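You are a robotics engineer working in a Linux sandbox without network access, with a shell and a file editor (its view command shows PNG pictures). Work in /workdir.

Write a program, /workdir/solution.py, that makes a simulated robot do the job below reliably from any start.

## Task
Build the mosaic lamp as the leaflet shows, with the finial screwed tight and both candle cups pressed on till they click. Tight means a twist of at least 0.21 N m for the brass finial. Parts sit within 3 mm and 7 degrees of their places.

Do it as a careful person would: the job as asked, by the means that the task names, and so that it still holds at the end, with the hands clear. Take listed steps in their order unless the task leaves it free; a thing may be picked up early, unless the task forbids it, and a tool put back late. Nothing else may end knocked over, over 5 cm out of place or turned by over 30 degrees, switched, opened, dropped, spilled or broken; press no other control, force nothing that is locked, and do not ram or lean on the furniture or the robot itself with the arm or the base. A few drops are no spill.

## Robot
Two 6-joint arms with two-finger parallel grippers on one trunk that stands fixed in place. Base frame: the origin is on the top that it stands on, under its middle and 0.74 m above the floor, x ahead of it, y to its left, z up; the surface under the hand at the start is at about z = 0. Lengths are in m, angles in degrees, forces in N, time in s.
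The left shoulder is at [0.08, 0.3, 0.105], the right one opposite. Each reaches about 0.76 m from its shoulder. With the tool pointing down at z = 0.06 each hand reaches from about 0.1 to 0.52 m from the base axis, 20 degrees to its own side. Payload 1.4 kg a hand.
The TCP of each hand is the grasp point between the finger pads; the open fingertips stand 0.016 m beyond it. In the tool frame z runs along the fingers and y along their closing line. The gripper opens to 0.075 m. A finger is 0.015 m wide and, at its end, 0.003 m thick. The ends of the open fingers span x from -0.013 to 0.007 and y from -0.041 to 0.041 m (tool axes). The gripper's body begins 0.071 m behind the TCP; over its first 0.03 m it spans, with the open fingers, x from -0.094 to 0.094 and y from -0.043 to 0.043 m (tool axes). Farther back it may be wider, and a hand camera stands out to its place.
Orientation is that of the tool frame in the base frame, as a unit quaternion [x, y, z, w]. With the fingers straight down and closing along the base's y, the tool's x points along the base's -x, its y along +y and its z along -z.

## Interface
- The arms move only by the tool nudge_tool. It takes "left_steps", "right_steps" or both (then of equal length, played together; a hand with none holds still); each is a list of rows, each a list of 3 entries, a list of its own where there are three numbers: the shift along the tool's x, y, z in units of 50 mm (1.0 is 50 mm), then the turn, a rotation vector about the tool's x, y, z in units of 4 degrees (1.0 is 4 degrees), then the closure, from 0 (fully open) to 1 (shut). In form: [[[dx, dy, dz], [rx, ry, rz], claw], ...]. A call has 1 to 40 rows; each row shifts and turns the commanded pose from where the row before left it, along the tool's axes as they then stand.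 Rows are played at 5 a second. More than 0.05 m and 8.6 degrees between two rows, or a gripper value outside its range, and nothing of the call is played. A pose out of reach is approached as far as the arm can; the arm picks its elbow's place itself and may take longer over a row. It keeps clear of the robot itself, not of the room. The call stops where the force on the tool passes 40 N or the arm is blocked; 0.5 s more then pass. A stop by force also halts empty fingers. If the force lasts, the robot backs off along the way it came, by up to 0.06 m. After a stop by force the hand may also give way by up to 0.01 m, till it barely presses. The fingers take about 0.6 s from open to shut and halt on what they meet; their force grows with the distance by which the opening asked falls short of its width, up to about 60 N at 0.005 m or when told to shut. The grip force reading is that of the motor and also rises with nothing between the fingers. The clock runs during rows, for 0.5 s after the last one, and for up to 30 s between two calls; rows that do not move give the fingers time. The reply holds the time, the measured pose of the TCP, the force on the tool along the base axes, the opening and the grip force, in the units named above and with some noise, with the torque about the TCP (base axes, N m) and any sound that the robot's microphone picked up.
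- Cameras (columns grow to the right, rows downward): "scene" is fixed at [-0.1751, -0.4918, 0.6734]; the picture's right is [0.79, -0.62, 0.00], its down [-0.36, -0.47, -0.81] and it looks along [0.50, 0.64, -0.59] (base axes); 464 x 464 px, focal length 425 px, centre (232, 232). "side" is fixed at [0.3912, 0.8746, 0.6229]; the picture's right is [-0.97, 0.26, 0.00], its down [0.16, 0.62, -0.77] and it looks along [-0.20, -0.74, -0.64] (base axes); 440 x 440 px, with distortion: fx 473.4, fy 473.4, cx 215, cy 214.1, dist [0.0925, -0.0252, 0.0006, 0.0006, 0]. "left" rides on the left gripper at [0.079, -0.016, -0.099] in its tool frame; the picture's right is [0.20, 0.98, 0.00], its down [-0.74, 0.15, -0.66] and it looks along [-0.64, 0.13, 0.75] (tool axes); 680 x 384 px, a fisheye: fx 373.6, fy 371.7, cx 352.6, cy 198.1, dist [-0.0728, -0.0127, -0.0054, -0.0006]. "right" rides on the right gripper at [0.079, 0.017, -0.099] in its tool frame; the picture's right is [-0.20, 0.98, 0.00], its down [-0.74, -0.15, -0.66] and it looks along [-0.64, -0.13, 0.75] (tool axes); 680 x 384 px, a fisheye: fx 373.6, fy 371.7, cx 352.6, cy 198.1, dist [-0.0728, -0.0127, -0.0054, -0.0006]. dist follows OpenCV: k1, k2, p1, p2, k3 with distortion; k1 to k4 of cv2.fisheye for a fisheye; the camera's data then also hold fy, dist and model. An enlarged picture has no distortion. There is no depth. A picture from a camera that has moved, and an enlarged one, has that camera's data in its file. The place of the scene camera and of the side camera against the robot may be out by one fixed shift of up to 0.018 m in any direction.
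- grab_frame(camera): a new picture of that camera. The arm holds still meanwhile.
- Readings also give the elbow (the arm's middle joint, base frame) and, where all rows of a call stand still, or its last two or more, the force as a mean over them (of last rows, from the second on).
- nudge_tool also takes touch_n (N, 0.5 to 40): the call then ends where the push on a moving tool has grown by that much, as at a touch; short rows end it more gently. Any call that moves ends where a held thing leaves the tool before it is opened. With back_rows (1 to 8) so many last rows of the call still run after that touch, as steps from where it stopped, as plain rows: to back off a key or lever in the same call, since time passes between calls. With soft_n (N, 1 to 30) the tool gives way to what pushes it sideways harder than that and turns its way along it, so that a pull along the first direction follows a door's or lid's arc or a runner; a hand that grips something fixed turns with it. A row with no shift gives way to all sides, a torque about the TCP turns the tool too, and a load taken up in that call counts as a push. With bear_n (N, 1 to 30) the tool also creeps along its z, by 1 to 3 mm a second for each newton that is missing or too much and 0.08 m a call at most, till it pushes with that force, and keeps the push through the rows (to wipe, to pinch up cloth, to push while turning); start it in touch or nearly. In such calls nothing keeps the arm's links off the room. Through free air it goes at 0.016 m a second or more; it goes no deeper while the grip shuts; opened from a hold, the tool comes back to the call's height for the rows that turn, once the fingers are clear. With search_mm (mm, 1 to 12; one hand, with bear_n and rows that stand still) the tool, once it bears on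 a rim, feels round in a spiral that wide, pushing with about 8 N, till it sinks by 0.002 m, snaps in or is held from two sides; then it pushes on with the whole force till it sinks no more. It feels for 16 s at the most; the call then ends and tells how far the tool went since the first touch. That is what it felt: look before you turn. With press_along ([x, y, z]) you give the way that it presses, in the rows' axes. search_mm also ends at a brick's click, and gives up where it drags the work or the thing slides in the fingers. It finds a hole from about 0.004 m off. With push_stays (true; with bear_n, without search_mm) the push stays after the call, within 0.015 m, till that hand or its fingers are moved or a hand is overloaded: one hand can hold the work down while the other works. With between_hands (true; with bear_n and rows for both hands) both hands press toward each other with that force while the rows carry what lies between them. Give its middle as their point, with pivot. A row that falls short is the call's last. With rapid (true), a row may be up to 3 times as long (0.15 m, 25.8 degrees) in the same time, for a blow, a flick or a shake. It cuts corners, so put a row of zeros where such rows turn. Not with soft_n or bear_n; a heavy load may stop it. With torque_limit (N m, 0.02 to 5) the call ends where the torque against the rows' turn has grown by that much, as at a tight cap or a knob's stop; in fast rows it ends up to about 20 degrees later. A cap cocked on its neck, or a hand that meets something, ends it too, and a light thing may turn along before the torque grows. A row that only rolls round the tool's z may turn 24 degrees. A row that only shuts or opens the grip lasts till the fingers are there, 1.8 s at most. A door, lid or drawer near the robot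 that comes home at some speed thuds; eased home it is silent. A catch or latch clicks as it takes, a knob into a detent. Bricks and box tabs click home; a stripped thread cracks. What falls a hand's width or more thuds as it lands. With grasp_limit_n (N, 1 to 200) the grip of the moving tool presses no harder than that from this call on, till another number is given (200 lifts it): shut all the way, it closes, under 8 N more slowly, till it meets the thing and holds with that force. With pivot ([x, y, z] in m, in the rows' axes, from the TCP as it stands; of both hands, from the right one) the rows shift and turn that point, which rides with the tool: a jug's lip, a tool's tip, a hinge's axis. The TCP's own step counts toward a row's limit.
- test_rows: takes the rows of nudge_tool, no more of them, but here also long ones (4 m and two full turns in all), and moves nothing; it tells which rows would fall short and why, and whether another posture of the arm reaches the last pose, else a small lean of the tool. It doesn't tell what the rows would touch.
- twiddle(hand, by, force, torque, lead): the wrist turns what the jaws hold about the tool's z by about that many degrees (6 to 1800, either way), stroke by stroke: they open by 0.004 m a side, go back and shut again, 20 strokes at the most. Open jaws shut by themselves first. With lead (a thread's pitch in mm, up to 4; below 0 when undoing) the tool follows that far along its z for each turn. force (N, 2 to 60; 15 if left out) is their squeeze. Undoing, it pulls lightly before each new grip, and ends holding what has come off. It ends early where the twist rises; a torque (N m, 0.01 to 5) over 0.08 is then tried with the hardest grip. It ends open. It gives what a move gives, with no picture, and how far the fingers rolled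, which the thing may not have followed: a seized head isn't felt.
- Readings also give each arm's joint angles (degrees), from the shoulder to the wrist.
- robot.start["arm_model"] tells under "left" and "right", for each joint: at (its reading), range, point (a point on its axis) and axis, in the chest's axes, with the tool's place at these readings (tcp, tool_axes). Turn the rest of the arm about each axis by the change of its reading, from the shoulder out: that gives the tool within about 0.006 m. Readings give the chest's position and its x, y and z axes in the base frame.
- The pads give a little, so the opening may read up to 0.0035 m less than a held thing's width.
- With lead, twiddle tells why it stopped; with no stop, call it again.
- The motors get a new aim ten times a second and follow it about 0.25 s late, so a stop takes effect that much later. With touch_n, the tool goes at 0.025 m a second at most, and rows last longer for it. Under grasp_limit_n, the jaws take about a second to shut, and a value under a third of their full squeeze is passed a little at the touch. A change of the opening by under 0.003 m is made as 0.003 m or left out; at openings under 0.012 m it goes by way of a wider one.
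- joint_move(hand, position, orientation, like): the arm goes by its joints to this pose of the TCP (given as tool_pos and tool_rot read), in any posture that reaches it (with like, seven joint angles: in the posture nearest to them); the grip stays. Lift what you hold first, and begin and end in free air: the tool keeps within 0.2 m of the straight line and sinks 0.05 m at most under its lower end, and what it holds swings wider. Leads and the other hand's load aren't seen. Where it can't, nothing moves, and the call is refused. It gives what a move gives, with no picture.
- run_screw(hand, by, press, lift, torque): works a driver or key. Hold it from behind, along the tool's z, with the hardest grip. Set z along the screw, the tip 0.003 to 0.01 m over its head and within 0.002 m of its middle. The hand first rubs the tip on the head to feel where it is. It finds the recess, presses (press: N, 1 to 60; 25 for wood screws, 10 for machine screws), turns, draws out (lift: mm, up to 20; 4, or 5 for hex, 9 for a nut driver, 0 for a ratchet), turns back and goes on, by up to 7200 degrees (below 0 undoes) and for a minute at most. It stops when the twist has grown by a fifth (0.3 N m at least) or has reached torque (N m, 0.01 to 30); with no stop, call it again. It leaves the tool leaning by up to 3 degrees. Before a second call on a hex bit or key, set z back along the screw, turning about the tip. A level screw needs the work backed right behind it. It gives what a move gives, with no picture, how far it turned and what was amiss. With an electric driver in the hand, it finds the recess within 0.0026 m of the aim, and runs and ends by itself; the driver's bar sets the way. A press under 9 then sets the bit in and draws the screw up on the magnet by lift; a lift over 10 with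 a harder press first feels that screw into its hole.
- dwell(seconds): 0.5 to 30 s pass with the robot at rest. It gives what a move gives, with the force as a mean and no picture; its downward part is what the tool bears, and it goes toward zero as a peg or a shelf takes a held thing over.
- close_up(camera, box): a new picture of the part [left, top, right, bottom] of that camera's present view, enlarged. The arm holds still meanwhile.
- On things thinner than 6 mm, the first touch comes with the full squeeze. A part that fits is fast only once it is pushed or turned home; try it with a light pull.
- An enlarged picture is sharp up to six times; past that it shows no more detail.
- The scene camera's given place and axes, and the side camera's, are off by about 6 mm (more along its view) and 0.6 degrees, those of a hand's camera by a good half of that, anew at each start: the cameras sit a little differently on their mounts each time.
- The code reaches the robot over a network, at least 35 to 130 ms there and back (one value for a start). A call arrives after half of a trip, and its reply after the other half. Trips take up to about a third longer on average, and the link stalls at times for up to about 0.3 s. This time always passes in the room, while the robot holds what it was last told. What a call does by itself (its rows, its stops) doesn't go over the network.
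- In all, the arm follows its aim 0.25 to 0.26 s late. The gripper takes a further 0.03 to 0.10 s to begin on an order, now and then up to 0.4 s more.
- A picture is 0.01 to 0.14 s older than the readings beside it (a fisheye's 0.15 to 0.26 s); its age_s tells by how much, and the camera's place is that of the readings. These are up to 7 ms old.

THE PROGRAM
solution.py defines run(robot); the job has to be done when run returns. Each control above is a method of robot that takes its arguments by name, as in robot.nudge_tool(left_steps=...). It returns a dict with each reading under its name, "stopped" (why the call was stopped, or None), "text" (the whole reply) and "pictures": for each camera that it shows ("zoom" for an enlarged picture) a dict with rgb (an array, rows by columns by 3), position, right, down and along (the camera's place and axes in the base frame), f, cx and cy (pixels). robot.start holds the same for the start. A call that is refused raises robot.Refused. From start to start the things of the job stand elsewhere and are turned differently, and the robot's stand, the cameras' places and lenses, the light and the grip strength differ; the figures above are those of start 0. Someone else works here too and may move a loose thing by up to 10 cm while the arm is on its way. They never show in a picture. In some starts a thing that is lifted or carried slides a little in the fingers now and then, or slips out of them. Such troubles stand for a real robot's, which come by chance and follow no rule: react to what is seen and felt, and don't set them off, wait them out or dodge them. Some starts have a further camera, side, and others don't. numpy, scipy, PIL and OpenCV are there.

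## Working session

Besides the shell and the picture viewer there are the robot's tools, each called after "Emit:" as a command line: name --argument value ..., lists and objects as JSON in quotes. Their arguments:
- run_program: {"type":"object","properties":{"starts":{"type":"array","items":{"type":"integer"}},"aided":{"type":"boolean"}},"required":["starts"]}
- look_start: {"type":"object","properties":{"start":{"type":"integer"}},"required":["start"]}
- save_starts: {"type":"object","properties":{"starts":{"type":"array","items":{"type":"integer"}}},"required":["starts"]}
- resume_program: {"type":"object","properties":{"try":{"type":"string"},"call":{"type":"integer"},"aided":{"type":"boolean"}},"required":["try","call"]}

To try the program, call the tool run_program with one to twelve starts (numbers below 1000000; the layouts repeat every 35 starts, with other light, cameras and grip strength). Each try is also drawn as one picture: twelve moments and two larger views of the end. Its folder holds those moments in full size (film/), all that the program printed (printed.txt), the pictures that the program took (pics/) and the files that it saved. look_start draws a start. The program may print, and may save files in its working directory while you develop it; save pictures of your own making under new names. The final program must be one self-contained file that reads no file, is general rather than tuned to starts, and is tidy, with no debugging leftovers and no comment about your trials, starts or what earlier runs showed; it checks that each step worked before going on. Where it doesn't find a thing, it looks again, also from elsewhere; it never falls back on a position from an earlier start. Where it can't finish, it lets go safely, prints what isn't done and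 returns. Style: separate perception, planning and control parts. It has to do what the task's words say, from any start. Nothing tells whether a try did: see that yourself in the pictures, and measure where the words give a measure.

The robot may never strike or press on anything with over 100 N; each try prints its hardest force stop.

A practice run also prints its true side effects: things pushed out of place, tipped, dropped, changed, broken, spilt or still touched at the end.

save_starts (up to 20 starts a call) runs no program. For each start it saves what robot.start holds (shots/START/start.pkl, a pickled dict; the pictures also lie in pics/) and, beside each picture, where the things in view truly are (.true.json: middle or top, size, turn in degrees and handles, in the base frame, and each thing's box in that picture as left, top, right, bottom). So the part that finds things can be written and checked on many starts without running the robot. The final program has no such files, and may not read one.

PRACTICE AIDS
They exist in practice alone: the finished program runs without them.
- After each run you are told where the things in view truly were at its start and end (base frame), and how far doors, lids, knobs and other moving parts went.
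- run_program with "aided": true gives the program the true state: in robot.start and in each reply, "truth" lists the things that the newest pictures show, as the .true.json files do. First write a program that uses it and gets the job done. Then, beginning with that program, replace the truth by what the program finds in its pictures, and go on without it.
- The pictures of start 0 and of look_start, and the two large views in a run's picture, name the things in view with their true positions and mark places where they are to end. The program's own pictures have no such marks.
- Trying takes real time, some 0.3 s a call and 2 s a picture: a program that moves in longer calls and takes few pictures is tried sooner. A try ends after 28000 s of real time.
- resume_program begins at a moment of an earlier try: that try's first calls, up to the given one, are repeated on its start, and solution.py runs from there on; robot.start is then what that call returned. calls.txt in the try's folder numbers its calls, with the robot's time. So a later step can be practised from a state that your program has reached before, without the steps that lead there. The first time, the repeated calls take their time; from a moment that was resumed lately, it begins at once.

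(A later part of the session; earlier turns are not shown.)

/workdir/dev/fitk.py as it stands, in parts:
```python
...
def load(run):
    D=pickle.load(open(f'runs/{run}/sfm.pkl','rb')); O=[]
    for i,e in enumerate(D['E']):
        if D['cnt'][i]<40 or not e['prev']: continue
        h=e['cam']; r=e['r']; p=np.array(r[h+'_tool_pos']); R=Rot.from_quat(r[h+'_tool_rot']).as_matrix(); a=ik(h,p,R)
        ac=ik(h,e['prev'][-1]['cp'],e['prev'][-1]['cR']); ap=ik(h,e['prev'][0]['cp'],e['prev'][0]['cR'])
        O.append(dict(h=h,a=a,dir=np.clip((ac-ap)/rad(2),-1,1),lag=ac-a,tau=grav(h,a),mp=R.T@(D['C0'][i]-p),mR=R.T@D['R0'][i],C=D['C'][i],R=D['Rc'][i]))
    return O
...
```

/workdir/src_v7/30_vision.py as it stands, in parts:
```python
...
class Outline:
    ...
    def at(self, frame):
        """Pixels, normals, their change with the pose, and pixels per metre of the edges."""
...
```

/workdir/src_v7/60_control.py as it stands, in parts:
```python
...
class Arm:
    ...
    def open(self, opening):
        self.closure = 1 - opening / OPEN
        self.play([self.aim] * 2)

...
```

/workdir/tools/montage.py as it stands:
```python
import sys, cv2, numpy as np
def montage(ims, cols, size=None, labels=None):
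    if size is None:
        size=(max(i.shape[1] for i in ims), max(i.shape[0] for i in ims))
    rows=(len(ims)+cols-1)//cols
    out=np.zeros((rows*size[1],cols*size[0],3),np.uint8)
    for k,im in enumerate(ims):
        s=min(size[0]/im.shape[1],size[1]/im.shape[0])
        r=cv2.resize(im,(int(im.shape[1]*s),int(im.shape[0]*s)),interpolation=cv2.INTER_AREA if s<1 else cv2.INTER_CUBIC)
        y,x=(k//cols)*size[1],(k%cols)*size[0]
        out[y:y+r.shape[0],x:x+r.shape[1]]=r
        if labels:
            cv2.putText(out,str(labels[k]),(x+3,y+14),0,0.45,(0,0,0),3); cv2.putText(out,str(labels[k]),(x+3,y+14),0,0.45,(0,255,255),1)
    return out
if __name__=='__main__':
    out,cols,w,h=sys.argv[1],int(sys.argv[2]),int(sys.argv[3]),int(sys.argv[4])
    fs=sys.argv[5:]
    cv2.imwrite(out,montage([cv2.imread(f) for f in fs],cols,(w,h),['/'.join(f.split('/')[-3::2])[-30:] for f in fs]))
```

```bash
cd /workdir && cat > dev/t_play3.py <<'E'
import pickle, glob, numpy as np, collections, re, json
class U(pickle.Unpickler):
    def find_class(s,m,n):
        try: return super().find_class(m,n)
        except Exception: return type(n,(),{})
R=collections.defaultdict(list); P=collections.defaultdict(list)
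NAMES=['bell','blue eye','collar','bracket','red bead','finial','cup','cup','votive','votive','mosaic shade','mosaic shade']
def nums(s): return np.array([float(x) for x in re.findall(r'\[([^\]]*)\]',s)[1].split()])
for f in sorted(glob.glob('/workdir/runs/0*/log.pkl')):
    if f.split('/')[-2][:3] not in ('018','019','022','023','024','026','028'): continue
    L=U(open(f,'rb')).load(); C={c[0]:c[3].get('truth') or [] for c in L['calls']}
    S=collections.defaultdict(dict); step=None
    for e in L['ev']:
        if e[0]=='move': last=e
        if e[0]=='say':
            if '== step' in e[2]: step=int(e[2].split('== step ')[1].split()[0])
            if step is None: continue
            if '] base' in e[2] and 'above' not in S[step]: S[step]['base']=(e[1],last[3]['tool'],e[2])
            if '] above' in e[2] and 'above' not in S[step]: S[step]['above']=(e[1],last[3]['tool'],nums(e[2]))
            if 'pecked' in e[2]: S[step]['p']=S[step].get('p',0)+1
    for step,d in S.items():
        if 'above' not in d: continue
        tool=d['above'][1]; at=tool[:3,3]; A=at[0]>.31
        def near(n,key,r=.025):
            T=[t for t in C[n] if key in t['name'] and np.linalg.norm(np.array(t['centre'])[:2]-at[:2])<r]
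            return np.r_[T[0]['centre'],T[0]['yaw'],T[0]['tilt']] if T else np.full(5,np.nan)
        n=d['above'][0]; side=int(at[1]>(.18 if A else -.07)) if step>=6 else 0
        if step<6: base=near(n,'lamp foot')[:2]
        elif step<8:
            b=near(n,'bracket',.12); a=np.radians(b[3]); u=np.array([np.cos(a),np.sin(a)])
            if abs(u[1])<.5: u=np.array([-u[1],u[0]])
            base=b[:2]+.08*u*np.sign(u[1])*(2*side-1)
        else: base=near(n,'cup')[:2]
        p=near(n,NAMES[step]); tr=(p[:2]-base)*1e3
        R[A,min(step,step//2*2 if step>=6 else step),side].append([*tr,*d['above'][2][:2],*(tr-d['above'][2][:2]),np.degrees(np.arctan2(-tool[1,0],-tool[0,0]))/100,p[4]]); P[A,min(step,step//2*2 if step>=6 else step),side].append(d.get('p',0))
np.set_printoptions(precision=2,suppress=True,linewidth=200)
print('true xy | est xy | true-est | heading/100, tilt')
for k in sorted(R): a=np.array(R[k]); a[np.abs(a)>6]=np.nan; print('A' if k[0] else 'B',NAMES[k[1]][:6],k[2],len(a),*np.nanmean(a,0).reshape(4,2),'sd',np.nanstd(a[:,:2],0),'pecks',[p for p in P[k] if p])
E
python3 dev/t_play3.py 2>&1 | grep -v Warn; cat src/35_map.py
```

```text
true xy | est xy | true-est | heading/100, tilt
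B bell 0 31 [-1.77  0.23] [-0.52  0.07] [-1.26  0.16] [-1.55  0.06] sd [0.87 0.61] pecks [2, 2, 1, 1, 3]
B blue e 0 31 [-0.19 -0.32] [-0.13 -0.21] [-0.07 -0.11] [-0.29  0.45] sd [1.23 0.96] pecks [2]
B collar 0 31 [ 0.58 -0.58] [-0.04 -0.15] [ 0.62 -0.43] [0.31 0.19] sd [0.75 0.49] pecks []
B bracke 0 31 [-0.42 -0.48] [-0.19  0.12] [-0.23 -0.6 ] [-0.66  0.29] sd [0.94 0.76] pecks [1, 1, 1, 1, 1, 1, 1, 2, 2, 1, 3]
B red be 0 30 [ 0.33 -0.5 ] [ 0.16 -0.09] [ 0.18 -0.41] [0.49 0.13] sd [0.87 0.72] pecks [1]
B finial 0 30 [ 1.07 -0.57] [ 0.05 -0.36] [ 1.02 -0.21] [0.47 0.23] sd [0.57 0.5 ] pecks []
B cup 0 30 [1.25 0.93] [ 0.18 -0.08] [1.07 1.01] [0.61 0.  ] sd [1.01 0.57] pecks [1, 6]
B cup 1 30 [-0.12  0.8 ] [-0.75 -0.11] [0.63 0.91] [0.48 0.27] sd [1.1  0.91] pecks [2, 1]
B votive 0 30 [-1.47  0.1 ] [-0.15  0.13] [-1.31 -0.03] [0.23 0.13] sd [0.72 0.47] pecks []
B votive 1 30 [-2.1  -0.77] [-0.59  0.01] [-1.51 -0.78] [0.68 0.  ] sd [0.75 0.67] pecks [1, 2]
B mosaic 0 30 [-1.3   0.07] [-0.42  0.09] [-0.88 -0.02] [0.32 0.57] sd [0.59 0.51] pecks [16]
B mosaic 1 30 [-2.03 -0.47] [-0.81 -0.05] [-1.22 -0.42] [0.51 0.2 ] sd [0.55 0.67] pecks []
A bell 0 9 [-1.    0.56] [-0.51 -0.23] [-0.49  0.79] [0.18 0.11] sd [0.67 0.83] pecks []
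A blue e 0 9 [-1.    0.22] [-0.22  0.06] [-0.78  0.17] [0.45 0.22] sd [0.67 0.63] pecks []
A collar 0 9 [-0.11 -0.44] [ 0.08 -0.19] [-0.19 -0.26] [-0.19  0.  ] sd [0.31 0.5 ] pecks []
A bracke 0 9 [-0.44 -0.44] [-0.26  0.08] [-0.19 -0.52] [-0.69  0.  ] sd [0.5  0.68] pecks []
A red be 0 9 [-0.89 -1.  ] [-0.26 -0.53] [-0.63 -0.47] [-0.45  0.  ] sd [0.31 0.82] pecks []
A finial 0 9 [-0.11 -0.78] [ 0.03 -0.12] [-0.14 -0.66] [-0.2   0.89] sd [0.57 0.63] pecks []
A cup 0 9 [ 1.27 -0.67] [0.09 0.16] [ 1.18 -0.82] [-0.55  0.  ] sd [0.51 0.47] pecks []
A cup 1 9 [ 0.84 -1.44] [-0.61 -0.24] [ 1.46 -1.2 ] [-0.5  0. ] sd [0.57 0.5 ] pecks []
A votive 0 9 [-0.44  0.89] [0.12 0.3 ] [-0.57  0.59] [-0.19  0.78] sd [0.5  0.57] pecks [1]
A votive 1 8 [-0.88  0.13] [-0.12  0.26] [-0.75 -0.14] [0.01 0.12] sd [0.33 0.6 ] pecks []
A mosaic 0 8 [-0.63  0.63] [-0.14  0.3 ] [-0.49  0.33] [-0.39  0.  ] sd [0.48 0.48] pecks []
A mosaic 1 8 [-0.25  0.13] [-0.38  0.12] [0.12 0.  ] [-0.09  0.12] sd [0.97 0.33] pecks [1, 4]
# ======================================================================================
# Perception: one estimate of the arms' errors and the parts' places, from all pictures
# ======================================================================================

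@dataclass(eq=False)
class View:
    """Where a picture was taken: the joints as read, and the unknowns for their play."""
    hand: str
    joints: np.ndarray
    play: np.ndarray


@dataclass(eq=False)
class Mark:
    """A pose at which something stands still: a first guess, and the unknowns that mend it."""
    guess: np.ndarray
    unknowns: np.ndarray


@dataclass(eq=False)
class Sighting:
    """A mark (or with none, the hand's own fingers) as fitted in a view."""
    view: View
    mark: Mark
    fit: Fit
    linear: tuple = None


class Estimate:
    """Least squares over all sightings.

    For each arm it holds the offsets of its joints, their sag, and the errors in the pose
    of its base and of its camera.  Poses in the room that come from here are true ones.
    """
    ARM_SIGMAS = np.r_[np.array([1.5, 0.7, 0.7, 2.5, 1.5, 2.5]) * DEG,
                       1e-6, 0.01, 0.01, 0.04, 0.04, 0.04,
                       np.array([10, 8, 5]) * MM, np.array([0.3, 0.6, 0.3]) * DEG,
                       np.array([2.2, 2.2, 4.5]) * MM, np.array([0.2, 0.2, 0.2]) * DEG]
    PLAY_SIGMAS = np.array([0.13, 0.05, 0.05, 0.1, 0.1, 0.12]) * DEG
    USUAL_SAG = np.array([0, 0.016, 0.005, 0.11, 0.11, 0.05])

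    def __init__(self):
        self.values, self.sigmas, self.spread = np.zeros(0), np.zeros(0), np.zeros((0, 0))
        self.arms = {hand: self.new_unknowns(self.ARM_SIGMAS) for hand in HANDS}
        self.certain = self.new_unknowns(np.full(6, 1e-6))
        self.sightings = []

    def new_unknowns(self, sigmas):
        self.values = np.r_[self.values, np.zeros(len(sigmas))]
        self.sigmas = np.r_[self.sigmas, sigmas]
        self.spread = block_diag(self.spread, np.diag(sigmas) ** 2)
        return np.arange(len(self.values) - len(sigmas), len(self.values))

    def new_view(self, hand, joints):
        return View(hand, joints, self.new_unknowns(self.PLAY_SIGMAS))

    def new_mark(self, guess, sigmas):
        return Mark(guess, self.new_unknowns(sigmas))

    def place(self, mark):
        return moved(mark.guess, *self.values[mark.unknowns].reshape(2, 3))

    def base(self, hand):
        shift, turn = self.values[self.arms[hand][12:18]].reshape(2, 3)
        return pose(ARM_BASE[hand] + shift, turn) @ pose(-ARM_BASE[hand])

    def mount(self, hand):
        return CAMERA_MOUNT[hand] @ pose(*self.values[self.arms[hand][18:]].reshape(2, 3))

    def joint_errors(self, hand, joints, view=None):
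        offsets, sag = self.values[self.arms[hand][:12]].reshape(2, 6)
        play = self.values[view.play] if view else 0
        return offsets + (self.USUAL_SAG + sag) * weight_levers(hand, joints) + play

    def tool(self, hand, joints, view=None):
        """The tool's true pose at these readings, with the joints' play as in the view."""
        return self.base(hand) @ tool_pose(hand, joints + self.joint_errors(hand, joints, view))

    def joints(self, hand, tool, view=None):
        """The readings at which the tool truly has this pose, or None."""
        joints = joints_for(hand, inverse(self.base(hand)) @ tool)
        if joints is None:
            return None
        return joints - self.joint_errors(hand, joints - self.values[self.arms[hand][:6]], view)

    def camera(self, view):
        return self.tool(view.hand, view.joints, view) @ self.mount(view.hand)

    def predict(self, view, mark):
        """A mark's pose in the camera's frame, the unknowns behind it and its slopes by them."""
        hand, arm = view.hand, self.arms[view.hand]
        if mark is None:
            seen = inverse(self.mount(hand))
            return seen, arm[18:], -lever(seen[:3, 3])
        back, place = inverse(self.camera(view)), self.place(mark)
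        seen, into_camera = back @ place, block_diag(back[:3, :3], back[:3, :3])
        joints = view.joints + self.joint_errors(hand, view.joints, view)
        by_joints = (lever(place[:3, 3] - self.tool(hand, view.joints, view)[:3, 3])
                     @ jacobian(hand, joints))
        by_arm = np.c_[by_joints, by_joints, by_joints * weight_levers(hand, view.joints),
                       lever(place[:3, 3] - ARM_BASE[hand])]
        return (seen, np.r_[view.play, arm, mark.unknowns],
                np.c_[-into_camera @ by_arm, -lever(seen[:3, 3]), into_camera])

    def expect(self, view, mark):
        """A mark's pose in the camera's frame, and its covariance."""
        seen, unknowns, slopes = self.predict(view, mark)
        return seen, slopes @ self.spread[np.ix_(unknowns, unknowns)] @ slopes.T

    def likely_cameras(self, view):
        """Poses that a view's camera may well have, a few degrees of tilt apart."""
        camera = self.camera(view)
        spread = self.expect(view, Mark(camera, self.certain))[1]
        tilting = np.c_[np.zeros((2, 3)), camera[:2, :3]]
        tilts = np.array(list(product(np.arange(-3, 4) * 3.5 * DEG, repeat=2)))
        weighed = tilts @ np.linalg.inv(tilting @ spread @ tilting.T)
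        return [camera @ pose(*(spread @ tilting.T @ way).reshape(2, 3))
                for tilt, way in zip(tilts, weighed) if tilt @ way < 3.5 ** 2]

    def surprise(self, view, mark, fit):
        """By how many sigmas a fit differs from what was expected of the mark."""
        return fit.blend(*self.expect(view, mark))[1]

    def add(self, view, mark, fit):
        self.sightings.append(Sighting(view, mark, fit))
        for _ in range(6):
            if self.improve() < 0.001:
                break

    def improve(self):
        """One robust Gauss-Newton step; gives its size."""
        knowledge, pull = np.diag(self.sigmas ** -2), -self.values / self.sigmas ** 2
        for sighting in self.sightings:
            is_new = sighting.linear is None
            unknowns, misfit, slopes = self.misfit(sighting)
            weight = 1 if is_new else 1 / (1 + misfit @ misfit / 25)
            knowledge[np.ix_(unknowns, unknowns)] += weight * slopes.T @ slopes
            pull[unknowns] -= weight * slopes.T @ misfit
        scale = np.outer(self.sigmas, self.sigmas)
        self.spread = np.linalg.inv(knowledge * scale) * scale
        step = self.spread @ pull
        self.values = self.values + step
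        return abs(step).max()

    def misfit(self, sighting):
        """A sighting's unknowns, misfit and slopes; worked out anew when the unknowns change."""
        if sighting.linear:
            unknowns, values, misfit, slopes = sighting.linear
            if abs(self.values[unknowns] - values).max() < 0.003:
                return unknowns, misfit + slopes @ (self.values[unknowns] - values), slopes
        fit = sighting.fit
        seen, unknowns, slopes = self.predict(sighting.view, sighting.mark)
        misfit, slopes = fit.root @ difference(seen, fit.pose) + fit.rest, fit.root @ slopes
        sighting.linear = unknowns, self.values[unknowns], misfit, slopes
        return unknowns, misfit, slopes
```

```bash
cd /workdir && python3 - <<'E'
import pickle
class U(pickle.Unpickler):
    def find_class(s,m,n):
        try: return super().find_class(m,n)
        except Exception: return type(n,(),{})
L=U(open('runs/026_start2034/log.pkl','rb')).load()
T={}
for c in L['calls']:
    for t in c[3].get('truth') or []: T[t['name'],round(t['centre'][1],1)]=t
for t in L['calls'][0][3]['truth']:
    if any(k in t['name'] for k in('cup','votive','tray','foot','brack')): print({k:v for k,v in t.items() if k not in('box','boxes')})
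for t in L['calls'][-8][3]['truth']: print({k:v for k,v in t.items() if k not in('box','boxes')})
E
for r in 026_start2034 026_start2030 023_start33; do awk '/== step 6/{p=1} /== step 9/{p=0} p' runs/$r/say.txt | grep -E "step|shut|grip|base|above|lowered|placed|press" | sed 's/  */ /g' | cut -c1-170; done; cat dev/t_cup.py dev/lib.py
```

```text
{'name': 'two-armed bracket', 'centre': [0.26, 0.195, 0.016], 'size': [0.186, 0.028, 0.024], 'yaw': -90.0, 'tilt': 0, 'foot_top_z': [0.004, 0.028]}
{'name': 'votive candle', 'centre': [0.253, -0.302, 0.02], 'size': [0.036, 0.036, 0.032], 'yaw': 31.0, 'tilt': 0, 'foot_top_z': [0.004, 0.036]}
{'name': 'votive candle', 'centre': [0.245, -0.392, 0.02], 'size': [0.036, 0.036, 0.032], 'yaw': -91.0, 'tilt': 0, 'foot_top_z': [0.004, 0.036]}
{'name': 'candle cup', 'centre': [0.167, -0.28, 0.018], 'size': [0.058, 0.056, 0.027], 'yaw': 89.0, 'tilt': 0, 'foot_top_z': [0.004, 0.031]}
{'name': 'candle cup', 'centre': [0.165, -0.39, 0.018], 'size': [0.058, 0.056, 0.027], 'yaw': 89.0, 'tilt': 0, 'foot_top_z': [0.004, 0.031]}
{'name': 'green shade tray', 'centre': [0.248, -0.337, 0.007], 'size': [0.26, 0.25, 0.014], 'yaw': -91.0, 'tilt': 0, 'foot_top_z': [0.0, 0.014]}
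{'name': 'green stem tray', 'centre': [0.26, 0.195, 0.007], 'size': [0.26, 0.25, 0.014], 'yaw': -90.0, 'tilt': 0, 'foot_top_z': [0.0, 0.014]}
{'name': 'brass bell', 'centre': [0.285, -0.07, 0.046], 'size': [0.056, 0.056, 0.032], 'yaw': -169.0, 'tilt': 0, 'foot_top_z': [0.03, 0.062]}
{'name': 'blue eye bead', 'centre': [0.284, -0.07, 0.079], 'size': [0.041, 0.041, 0.034], 'yaw': 10.0, 'tilt': 0, 'foot_top_z': [0.062, 0.096]}
{'name': 'brass collar', 'centre': [0.286, -0.071, 0.102], 'size': [0.034, 0.034, 0.012], 'yaw': -100.0, 'tilt': 0, 'foot_top_z': [0.096, 0.108]}
{'name': 'two-armed bracket', 'centre': [0.285, -0.07, 0.12], 'size': [0.186, 0.028, 0.024], 'yaw': -90.0, 'tilt': 0, 'foot_top_z': [0.107, 0.132]}
{'name': 'red bead', 'centre': [0.286, -0.07, 0.136], 'size': [0.031, 0.031, 0.024], 'yaw': -119.0, 'tilt': 0, 'foot_top_z': [0.124, 0.148]}
{'name': 'votive candle', 'centre': [0.285, -0.15, 0.153], 'size': [0.036, 0.036, 0.032], 'yaw': 22.0, 'tilt': 0, 'foot_top_z': [0.137, 0.169]}
{'name': 'mosaic shade', 'centre': [0.284, 0.01, 0.183], 'size': [0.058, 0.055, 0.07], 'yaw': -50.0, 'tilt': 0, 'foot_top_z': [0.148, 0.218]}
{'name': 'votive candle', 'centre': [0.284, 0.009, 0.153], 'size': [0.036, 0.036, 0.032], 'yaw': -30.0, 'tilt': 0, 'foot_top_z': [0.137, 0.169]}
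{'name': 'mosaic shade', 'centre': [0.285, -0.15, 0.175], 'size': [0.058, 0.055, 0.07], 'yaw': -70.0, 'tilt': 0, 'foot_top_z': [0.14, 0.21]}
{'name': 'brass finial', 'centre': [0.285, -0.07, 0.167], 'size': [0.028, 0.028, 0.039], 'yaw': 108.0, 'tilt': 0, 'foot_top_z': [0.148, 0.187]}
{'name': 'candle cup', 'centre': [0.285, -0.15, 0.134], 'size': [0.058, 0.056, 0.027], 'yaw': 64.0, 'tilt': 0, 'foot_top_z': [0.12, 0.147]}
{'name': 'candle cup', 'centre': [0.285, 0.01, 0.133], 'size': [0.058, 0.056, 0.027], 'yaw': -120.0, 'tilt': 0, 'foot_top_z': [0.12, 0.147]}
{'name': 'lamp foot', 'centre': [0.285, -0.07, 0.08], 'size': [0.124, 0.124, 0.159], 'yaw': -90.0, 'tilt': 0, 'foot_top_z': [0.0, 0.159]}
{'name': 'yellow t-shirt', 'centre': [0.335, 0.434, 0.035], 'corners': [[0.231, 0.385, 0.01], [0.394, 0.355, 0.007], [0.42, 0.508, 0.006], [0.286, 0.516, 0.002]], 'top_z': 0.117, 'own_corners': [[0.356, 0.344, 0.014], [0.369, 0.429, 0.002], [0.407, 0.504, 0.001], [0.245, 0.395, 0.004]], 'lies_open': 0.22, 'neck': [0.294, 0.52, 0.004]}
{'name': 'lamp leaflet', 'centre': [0.51, -0.085, 0.133], 'size': [0.42, 0.193, 0.265], 'yaw': -93.0, 'tilt': 0, 'foot_top_z': [0.0, 0.265]}
{'name': 'green stem tray', 'centre': [0.26, 0.195, 0.007], 'size': [0.26, 0.25, 0.014], 'yaw': -90.0, 'tilt': 0, 'foot_top_z': [0.0, 0.014]}
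[425 827s] == step 6 cup real 1451
[440 846s] shut 0.0554 [ 0.5 -0.4 -0.2 -0. -0. 0.2]
[446 862s] lowered [-1.4 0.3 2.7 0.1 -0.1 0.3] [ 0.3 -1. 1.1]
[460 883s] shut 0.0564 [ 0.2 0.1 -1. 0. -0.1 0.2]
[465 891s] raw grip [ 0.2 0.3 0.3 0.1 0.2 -0. ] 0.6767 0.9012
[465 891s] grip [ 0.2 0.3 0.3 0.1 0.2 -0.1] opening 0.0564
[465 891s] base True ['bracket', 'bell', 'collar', 'foot'] [-0.6 -0.1 -0.5] from foot [ 1. -80.2 118.7]
[469 898s] above [ 0.3 -0.2 0.7 0. 0.2 0. ]
[470 899s] lowered [-0.8 -1. 0.2 0.2 0.1 -0.1] [1.5 0.8 3.7]
[471 900s] press 6 [-0.3 -0.2 6.2 0. 0.1 0. ] [ 0.7 -0.8 4.4] [286, -150, 125, 70, 1]
[472 902s] press 9 [-0.5 0.2 5.3 -0. 0.1 -0.1] [0.8 0.6 9.1] [286, -150, 124, 70, 1]
[473 903s] press 12 [-0.6 -0. 4.9 0.1 -0.4 -0.1] [-0.2 -0.7 10.3] [285, -150, 124, 70, 1]
[474 904s] press 15 [-0.1 -0.9 2.9 0. -0.3 -0.3] [ 0.7 0. 13.9] [285, -150, 122, 70, 1]
[475 906s] press 18 [-0.8 -2.7 -1.8 -0.7 0.1 -0.2] [-0.1 -0.1 15. ] [286, -150, 119, 64, 1]
[476 907s] press 0 [-1.1 -1.3 -0.9 -0.2 -0.2 -0.2] [-0.7 -0.2 0.2] [286, -150, 120, 64, 1]
[481 912s] placed 1 [-0.5 -0.4 1.1 0.5 0.8 0. ] [286, -150, 120, 64, 1]
[481 912s] == step 7 cup real 1615
[494 931s] shut 0.0547 [ 0.6 -0.3 -0.5 -0. 0.1 0.2]
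[499 940s] raw grip [ 0.7 0.5 -0.9 -0.2 -0. 0.1] 0.6906 1.424
[499 940s] grip [ 0.4 0.4 -0.4 -0.1 -0. 0.1] opening 0.0547
[499 940s] base True ['bracket', 'finial'] [-0. 0.4 0.2] from foot [ -1.7 80.1 119. ]
[503 948s] above [-0.3 0.1 1.2 -0. -0.2 0. ]
[504 949s] lowered [-0.7 -1.1 0.1 -0.2 -0.1 -0.1] [0.9 0.8 3.1]
[505 950s] press 6 [ 0.3 -0.5 5.7 -0.3 -0.1 -0. ] [-2.2 -2.1 1.3] [285, 10, 125, -120, 1]
[506 952s] press 9 [ 0.8 -1. 4.6 -0.2 -0.2 -0. ] [-0.1 0.2 7.6] [285, 10, 124, -120, 0]
[507 953s] press 12 [ 0.3 -1. 3.1 -0.2 -0.3 -0. ] [ 0.1 0.6 10.8] [285, 10, 123, -120, 0]
[508 954s] press 15 [ 0.8 -1.5 1.8 -0.2 -0.3 -0. ] [-1.8 -2. 12.4] [285, 10, 123, -120, 0]
[509 955s] press 18 [ 0.4 -1.2 -1.2 -0.5 -0.3 0.1] [ 0.5 -0.1 16.1] [285, 10, 120, -120, 0]
[510 956s] press 0 [-0.3 0.2 0.5 0.3 -0.5 0. ] [2.5 1.1 2.9] [285, 10, 120, -120, 0]
[515 961s] placed 1 [-0.5 -0.7 0.8 0.2 -0.2 0. ] [285, 10, 120, -120, 0]
[515 961s] == step 8 candle real 1732
[528 980s] shut 0.035 [ 0.3 -0.4 -0.8 0.2 0.1 0.1]
[533 987s] raw grip [-0.9 -0.1 2.4 -0.3 0.3 0.1] 0.6636 1.836
[533 987s] grip [-0.2 0. 1. -0.2 0.2 0.1] opening 0.035
[533 987s] base True ['red bead', 'finial', 'cup', 'blue bead', 'collar', 'cup'] [-0.4 0.6 0.4] from foot [ 0.4 -80.3 136.1]
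[537 994s] above [ 0.1 0.8 0.7 0.1 -0.1 0. ]
[538 995s] lowered [-0.3 0.6 -0.2 0.2 -0.1 -0.1] [0.3 0.6 2. ]
[543 1000s] placed 1 [-0.1 0.8 -0.3 0.2 0.6 0. ] [284, -150, 137, 22, 0]
[369 807s] == step 6 cup real 1376
[380 823s] shut 0.0557 [ 0.3 0.1 -0.7 0.1 -0.1 0.3]
[385 830s] raw grip [ 1.6 -0.5 -0.4 0.3 0.4 -0.1] 0.7684 1.974
[385 830s] grip [ 1.3 -0.4 0.1 0.2 0.3 -0.2] opening 0.0557
[385 830s] base True ['finial', 'bracket'] [-0.9 0.5 0.1] from foot [ -0.6 -80. 119. ]
[389 837s] above [ 0.3 -0.3 0.4 0. -0.1 0. ]
[390 839s] lowered [-1.3 0.2 0. -0.1 -0. 0.1] [1.5 0. 1.3]
[391 840s] press 6 [-0.1 0.1 5.2 0.1 0.1 0.1] [ 1.1 -0.4 4.7] [334, 100, 125, 91, 0]
[392 841s] press 9 [-0.4 0.2 4. 0.1 0.1 0.1] [-1.5 0.9 6.9] [334, 100, 125, 91, 0]
[393 843s] press 12 [-0.6 0.5 2.6 0.3 0.3 0. ] [-0.1 0. 10. ] [334, 100, 123, 91, 0]
[394 844s] press 15 [-1.7 0.3 0.9 0.2 0.3 -0.1] [-0.5 -0.1 13.2] [334, 100, 122, 90, 1]
[395 845s] press 18 [-1.7 0.6 -1.9 0.3 0.3 0. ] [ 0.9 -0.6 16.3] [334, 100, 119, 90, 1]
[396 846s] press 0 [-0.5 0.4 -0.1 -0.1 0. 0.1] [-1.4 0.6 1.1] [334, 100, 119, 90, 1]
[401 852s] placed 1 [-0.5 0.5 0.9 0.3 -0.4 -0. ] [334, 100, 120, 89, 1]
[401 852s] == step 7 cup real 1469
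[412 867s] shut 0.0554 [ 0.3 -0.1 -0.3 0.1 -0.1 0.1]
[417 876s] raw grip [ 1. -0.2 -0.4 0. 0.1 -0. ] 0.7252 1.102
[417 876s] grip [ 0.8 -0.2 -0. -0. 0.1 0. ] opening 0.0554
[417 876s] base True ['bell', 'collar', 'bracket', 'foot', 'blue bead', 'cup'] [-0.2 -0.1 -0.1] from foot [ -0.1 79.7 118.8]
[421 883s] above [-0. -0.6 0.3 -0. 0.1 0. ]
[422 885s] lowered [-1.2 0.6 0.5 0.2 -0.1 0.1] [0.4 0.7 2.9]
[423 886s] press 6 [-0.4 1.1 6.2 0.2 -0.1 0. ] [ 0.6 -0.3 3.9] [335, 260, 125, 91, 0]
[424 887s] press 9 [-0.5 0.2 5.3 0.3 0.1 -0.2] [ 0.2 -0.2 7.7] [335, 260, 125, 91, 0]
[425 889s] press 12 [-0.5 1.2 3.6 0.2 -0.2 -0.2] [ 2.5 -0.2 12.3] [335, 260, 123, 91, 0]
[426 890s] press 15 [-0.7 1.1 2.7 0.2 -0.2 -0.1] [ 1.1 0. 14.2] [335, 260, 122, 91, 0]
[427 891s] press 18 [-1.2 1.2 -0.5 0.1 0. -0.2] [ 0.6 -0.1 15.8] [335, 260, 120, 91, 0]
[428 892s] press 0 [-0.2 1.2 1. -0. -0.4 -0.1] [ 0. -0.1 -0.5] [335, 260, 120, 91, 0]
[433 897s] placed 1 [-0.8 0.9 1. -0.1 -0.1 -0. ] [335, 260, 120, 91, 0]
[433 897s] == step 8 candle real 1570
[444 917s] shut 0.035 [-0.2 0.8 -1.5 0.2 0.1 -0. ]
[449 923s] raw grip [-1.3 0.2 2.5 0. 0.5 -0. ] 0.7257 2.014
[449 923s] grip [-0.5 0. 1.1 0. 0.4 -0. ] opening 0.035
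[449 923s] base True ['red bead', 'finial', 'cup', 'collar', 'cup'] [-0. -0. 0.1] from foot [ -1.2 -79.8 135.7]
[453 930s] above [-0.3 0.3 0.9 0. 0.1 -0. ]
[454 932s] lowered [ 0.3 0.6 0.5 -0.1 -0. 0.1] [ 1.6 -2. 2.8]
[459 937s] placed 1 [ 0.5 0.8 -0.1 0.4 0.7 -0. ] [334, 101, 137, -99, 0]
[385 806s] == step 6 cup real 1778
[396 823s] shut 0.0558 [-0.7 0.8 -0.5 -0. 0.4 -0. ]
[403 841s] lowered [-0.7 0.9 3.5 0.2 -0.2 0.3] [-0.4 1.2 3.9]
[415 871s] shut 0.0568 [-0.1 -0.5 -0.3 0.1 -0.1 -0. ]
[421 885s] lowered [-0.3 -0.4 3.7 -0.1 -0.2 -0.1] [1.3 1. 7.8]
[433 911s] shut 0.055 [-0.2 -0.7 -1.7 -0.1 0.1 0.2]
[438 919s] raw grip [ 0.5 0. 1. 0.1 -0.1 -0. ] 0.6794 1.187
[438 919s] grip [ 0.6 0.1 0.8 0.1 -0.1 -0.1] opening 0.055
[438 919s] base True ['bracket', 'collar', 'blue bead', 'foot', 'bell'] [-0.6 -0.4 -0.1] from foot [ -1.5 -80. 118.7]
[442 927s] above [ 0.4 -0.2 -0.2 -0. -0.1 0. ]
[443 929s] lowered [-1. -1.4 0.4 0.1 0.2 -0.2] [0.1 0.2 1.5]
[444 930s] press 6 [-0.2 -0.3 6.3 -0. 0.4 -0.1] [ 0.2 -0.4 4.2] [284, -150, 125, -152, 1]
[445 931s] press 9 [ 0. -0.7 5.4 -0.1 0.2 -0.1] [1.3 1.3 8.1] [284, -150, 124, -152, 1]
[446 933s] press 12 [-0.3 -0.3 4.7 0. 0.1 0. ] [-0.7 -1.3 9.9] [284, -150, 124, -152, 0]
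[447 934s] press 15 [ 0. -0.9 2.9 -0.2 0.4 0. ] [ 0. 0.3 13.5] [284, -150, 122, -152, 1]
[448 935s] press 18 [-0.7 -1. -0.3 -0.1 0.5 0.1] [-0.4 0.6 14.2] [284, -150, 120, -152, 0]
[449 937s] press 0 [-0.2 0.3 0.9 0.4 0.1 0.1] [-0.9 0.2 -0.2] [284, -150, 120, -152, 0]
[454 942s] placed 1 [-0.5 -0.8 0.6 0.4 -0.1 -0. ] [284, -150, 120, -152, 0]
[454 942s] == step 7 cup real 2020
[465 958s] shut 0.055 [ 0.1 -0.1 -0.2 0. 0.2 0.1]
[470 968s] raw grip [ 1.3 0.3 -0.6 -0. 0.1 -0. ] 0.6883 1.41
[470 968s] grip [ 1. 0.2 -0.1 0. 0. -0. ] opening 0.055
[470 968s] base True ['finial', 'bracket'] [ 0.3 0.2 -0.1] from foot [ 1.3 80.1 118.9]
[474 976s] above [-0.9 -0.8 -0.9 -0.3 0.1 -0. ]
[475 978s] lowered [-0.9 -0.6 0.2 0.2 -0.2 -0.2] [1.3 1.2 1.8]
[476 979s] press 6 [-0.3 -0.1 5.4 0.1 -0.1 -0.2] [-1.4 -1.8 0.6] [287, 10, 125, -131, 1]
[477 980s] press 9 [-0.1 -0.3 4.5 0.1 -0.2 -0.2] [0.5 1.3 9. ] [287, 10, 124, -131, 1]
[478 982s] press 12 [ 0.1 -0.2 3.8 0.1 -0.2 -0.2] [-1. 0.1 10.4] [287, 10, 124, -131, 1]
[479 983s] press 15 [ 0.2 -0.8 1.9 0. -0.2 -0.3] [-0.8 0. 12.3] [287, 10, 122, -131, 1]
[480 984s] press 18 [-0.2 -0.8 -1.6 -0.2 0. -0.2] [-1.2 -1.6 14.1] [286, 10, 120, -131, 0]
[481 986s] press 0 [-0.7 0.4 0.4 0.3 -0.2 -0.2] [1.7 1.2 2.3] [286, 10, 120, -131, 0]
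[486 991s] placed 1 [-0.8 -0.3 0.9 0.3 -0.3 0. ] [286, 10, 120, -131, 0]
[486 991s] == step 8 candle real 2129
[495 1008s] shut 0.035 [ 0.8 -0.4 -0.6 -0.1 -0.1 0.2]
[500 1014s] raw grip [ 0.3 -0.5 7.8 0.6 0.3 -0.2] 0.6489 6.318
[500 1014s] grip [ 0.5 -0.4 7.5 0.6 0.3 -0.4] opening 0.035
[500 1014s] base True ['collar', 'finial', 'blue bead', 'red bead', 'cup', 'cup'] [ 0.1 0.9 -0.4] from foot [ -1.9 -80.2 134.9]
[504 1022s] above [-0.2 0.7 0.1 0.2 0.1 -0. ]
[505 1024s] lowered [ 0.4 0.6 0. 0.3 -0.1 -0. ] [-0.3 0.3 1. ]
[510 1028s] placed 1 [-0.4 0.3 -0.2 -0. 0.8 -0. ] [283, -150, 137, -155, 0]
exec(open('dev/lib.py').read())
for run in ('010_start3','010_start10'):
    job=job_of(run,6); sc=job.scene
    print(run,[ (p.kind,(sc.place(p)[:3,3]/MM).round()) if p.mark else None for p in sc.parts[7:]], sc.place(sc.parts[0])[:3,3]/MM, sc.estimate.values[sc.estimate.arms['right'][:6]]/DEG)
    room=Room(sc); body=Body(clear_opening('cup'))
    for s in STEPS[6:8]:
        p=sc.parts[s.part]
        if not p.mark: continue
        src=sc.place(p); T=job.target(s); ar=room.without(src[:3,3],0.0295)
        for hand in HANDS:
          for t in range(-35,36,5):
            gs=[grasp('cup',t*DEG,h) for h in HEADINGS]
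            pk=np.array([ar.ease(hand,src@g,(0,PICK_HOVER),body) for g in gs]); pk0=np.array([ar.ease(hand,src@g,(0,.015),body) for g in gs]); jr=np.array([joint_room(sc.estimate.joints(hand,src@g)) for g in gs])
            pl=np.array([ar.ease(hand,T@g,np.linspace(s.hover,0,3),body) for g in gs])
            if pk.max()>0 or jr.max()>0: print(s.part,hand,t,'pick %.2f h=%d'%(pk.max(),HEADINGS[pk.argmax()]/DEG),'low %.2f'%pk0.max(),'jr %.0f h=%d'%(jr.max()/DEG,HEADINGS[jr.argmax()]/DEG),'place %.2f'%pl.max())
import sys,glob,pickle; sys.path[:0]=['/workdir/tools','/workdir/dev']
from montage import montage
for _f in sorted(glob.glob('/workdir/src/*.py')): exec(compile(open(_f).read(),_f,'exec'))
np.set_printoptions(precision=2,suppress=True,linewidth=200)
def draw(pic,fits,S=1,crop=None,extra=()):
    im=cv2.resize(pic.rgb[...,::-1],None,fx=S,fy=S,interpolation=cv2.INTER_CUBIC); allp=[]
    for f in fits:
        if f is None: continue
        o,px,n,way,st,w=f.dbg[:6]; p=(o.at(f.pose)[0]+.5)*S-.5; allp.append(p)
        for a,b in zip(p,w): cv2.circle(im,tuple((a*16).astype(int)),14,(0,255,0) if b>.35 else (255,0,255),-1,cv2.LINE_AA,4)
    for P in extra:
        for a in (pic.project(P)+.5)*S-.5: cv2.circle(im,tuple((a*16).astype(int)),14,(255,255,0),-1,cv2.LINE_AA,4)
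    if crop and allp:
        p=np.vstack(allp); lo=np.maximum(p.min(0)-crop,0).astype(int); hi=(p.max(0)+crop).astype(int); im=im[lo[1]:hi[1],lo[0]:hi[0]]
    return im
_CK=None; exec(open('/workdir/dev/shim.py').read()); np.set_printoptions(precision=2)

_LOGS={}
def log_of(run):
    if run not in _LOGS:
        L=_LOGS[run]=pickle.load(open(f'/workdir/runs/{run}/log.pkl','rb')); L['C']={c[0]:c for c in L['calls']}
        ns=[c[0] for c in L['calls'] if c[1] in('grab_frame','close_up') and 'refused' not in c[3]]
        fs=sorted([f for f in glob.glob(f'/workdir/runs/{run}/pics/*.png') if '/000_' not in f],key=lambda f:int(f.split('/')[-1].split('_')[0]))
        L['pic']=dict(zip(ns,fs[-len(ns):]))
    return _LOGS[run]
def picture_of(run,n):
    L=log_of(run); c=L['C'][n]; d=dict(c[3]['pictures']['zoom' if c[1]=='close_up' else c[2]['camera']]); d['rgb']=cv2.imread(L['pic'][n])[...,::-1].copy(); p=Picture(d); p.call=n; return p
def job_of(run,step):
    _D['robot']=None; job=_U(_io.BytesIO(log_of(run)['ck'][step][1])).load(); job.scene.estimate.improve(); return job
_JOBS={}
def context_of(run,n):
    """picture, true camera pose, hand screens"""
    L=log_of(run)
    if run not in _JOBS: _JOBS[run]=job_of(run,max(L['ck']))
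    est=_JOBS[run].scene.estimate; h=L['C'][n][2]['camera']; q=[e[3]['q'] for e in L['ev'] if e[0]=='move' and e[2]==h and e[1]<n][-1]
    return picture_of(run,n), est.tool(h,q)@est.mount(h), [(gripper_shape([c[3][h+'_opening'] for c in L['calls'] if c[0]<=n and h+'_opening' in c[3]][-1]),inverse(est.mount(h)))]
```

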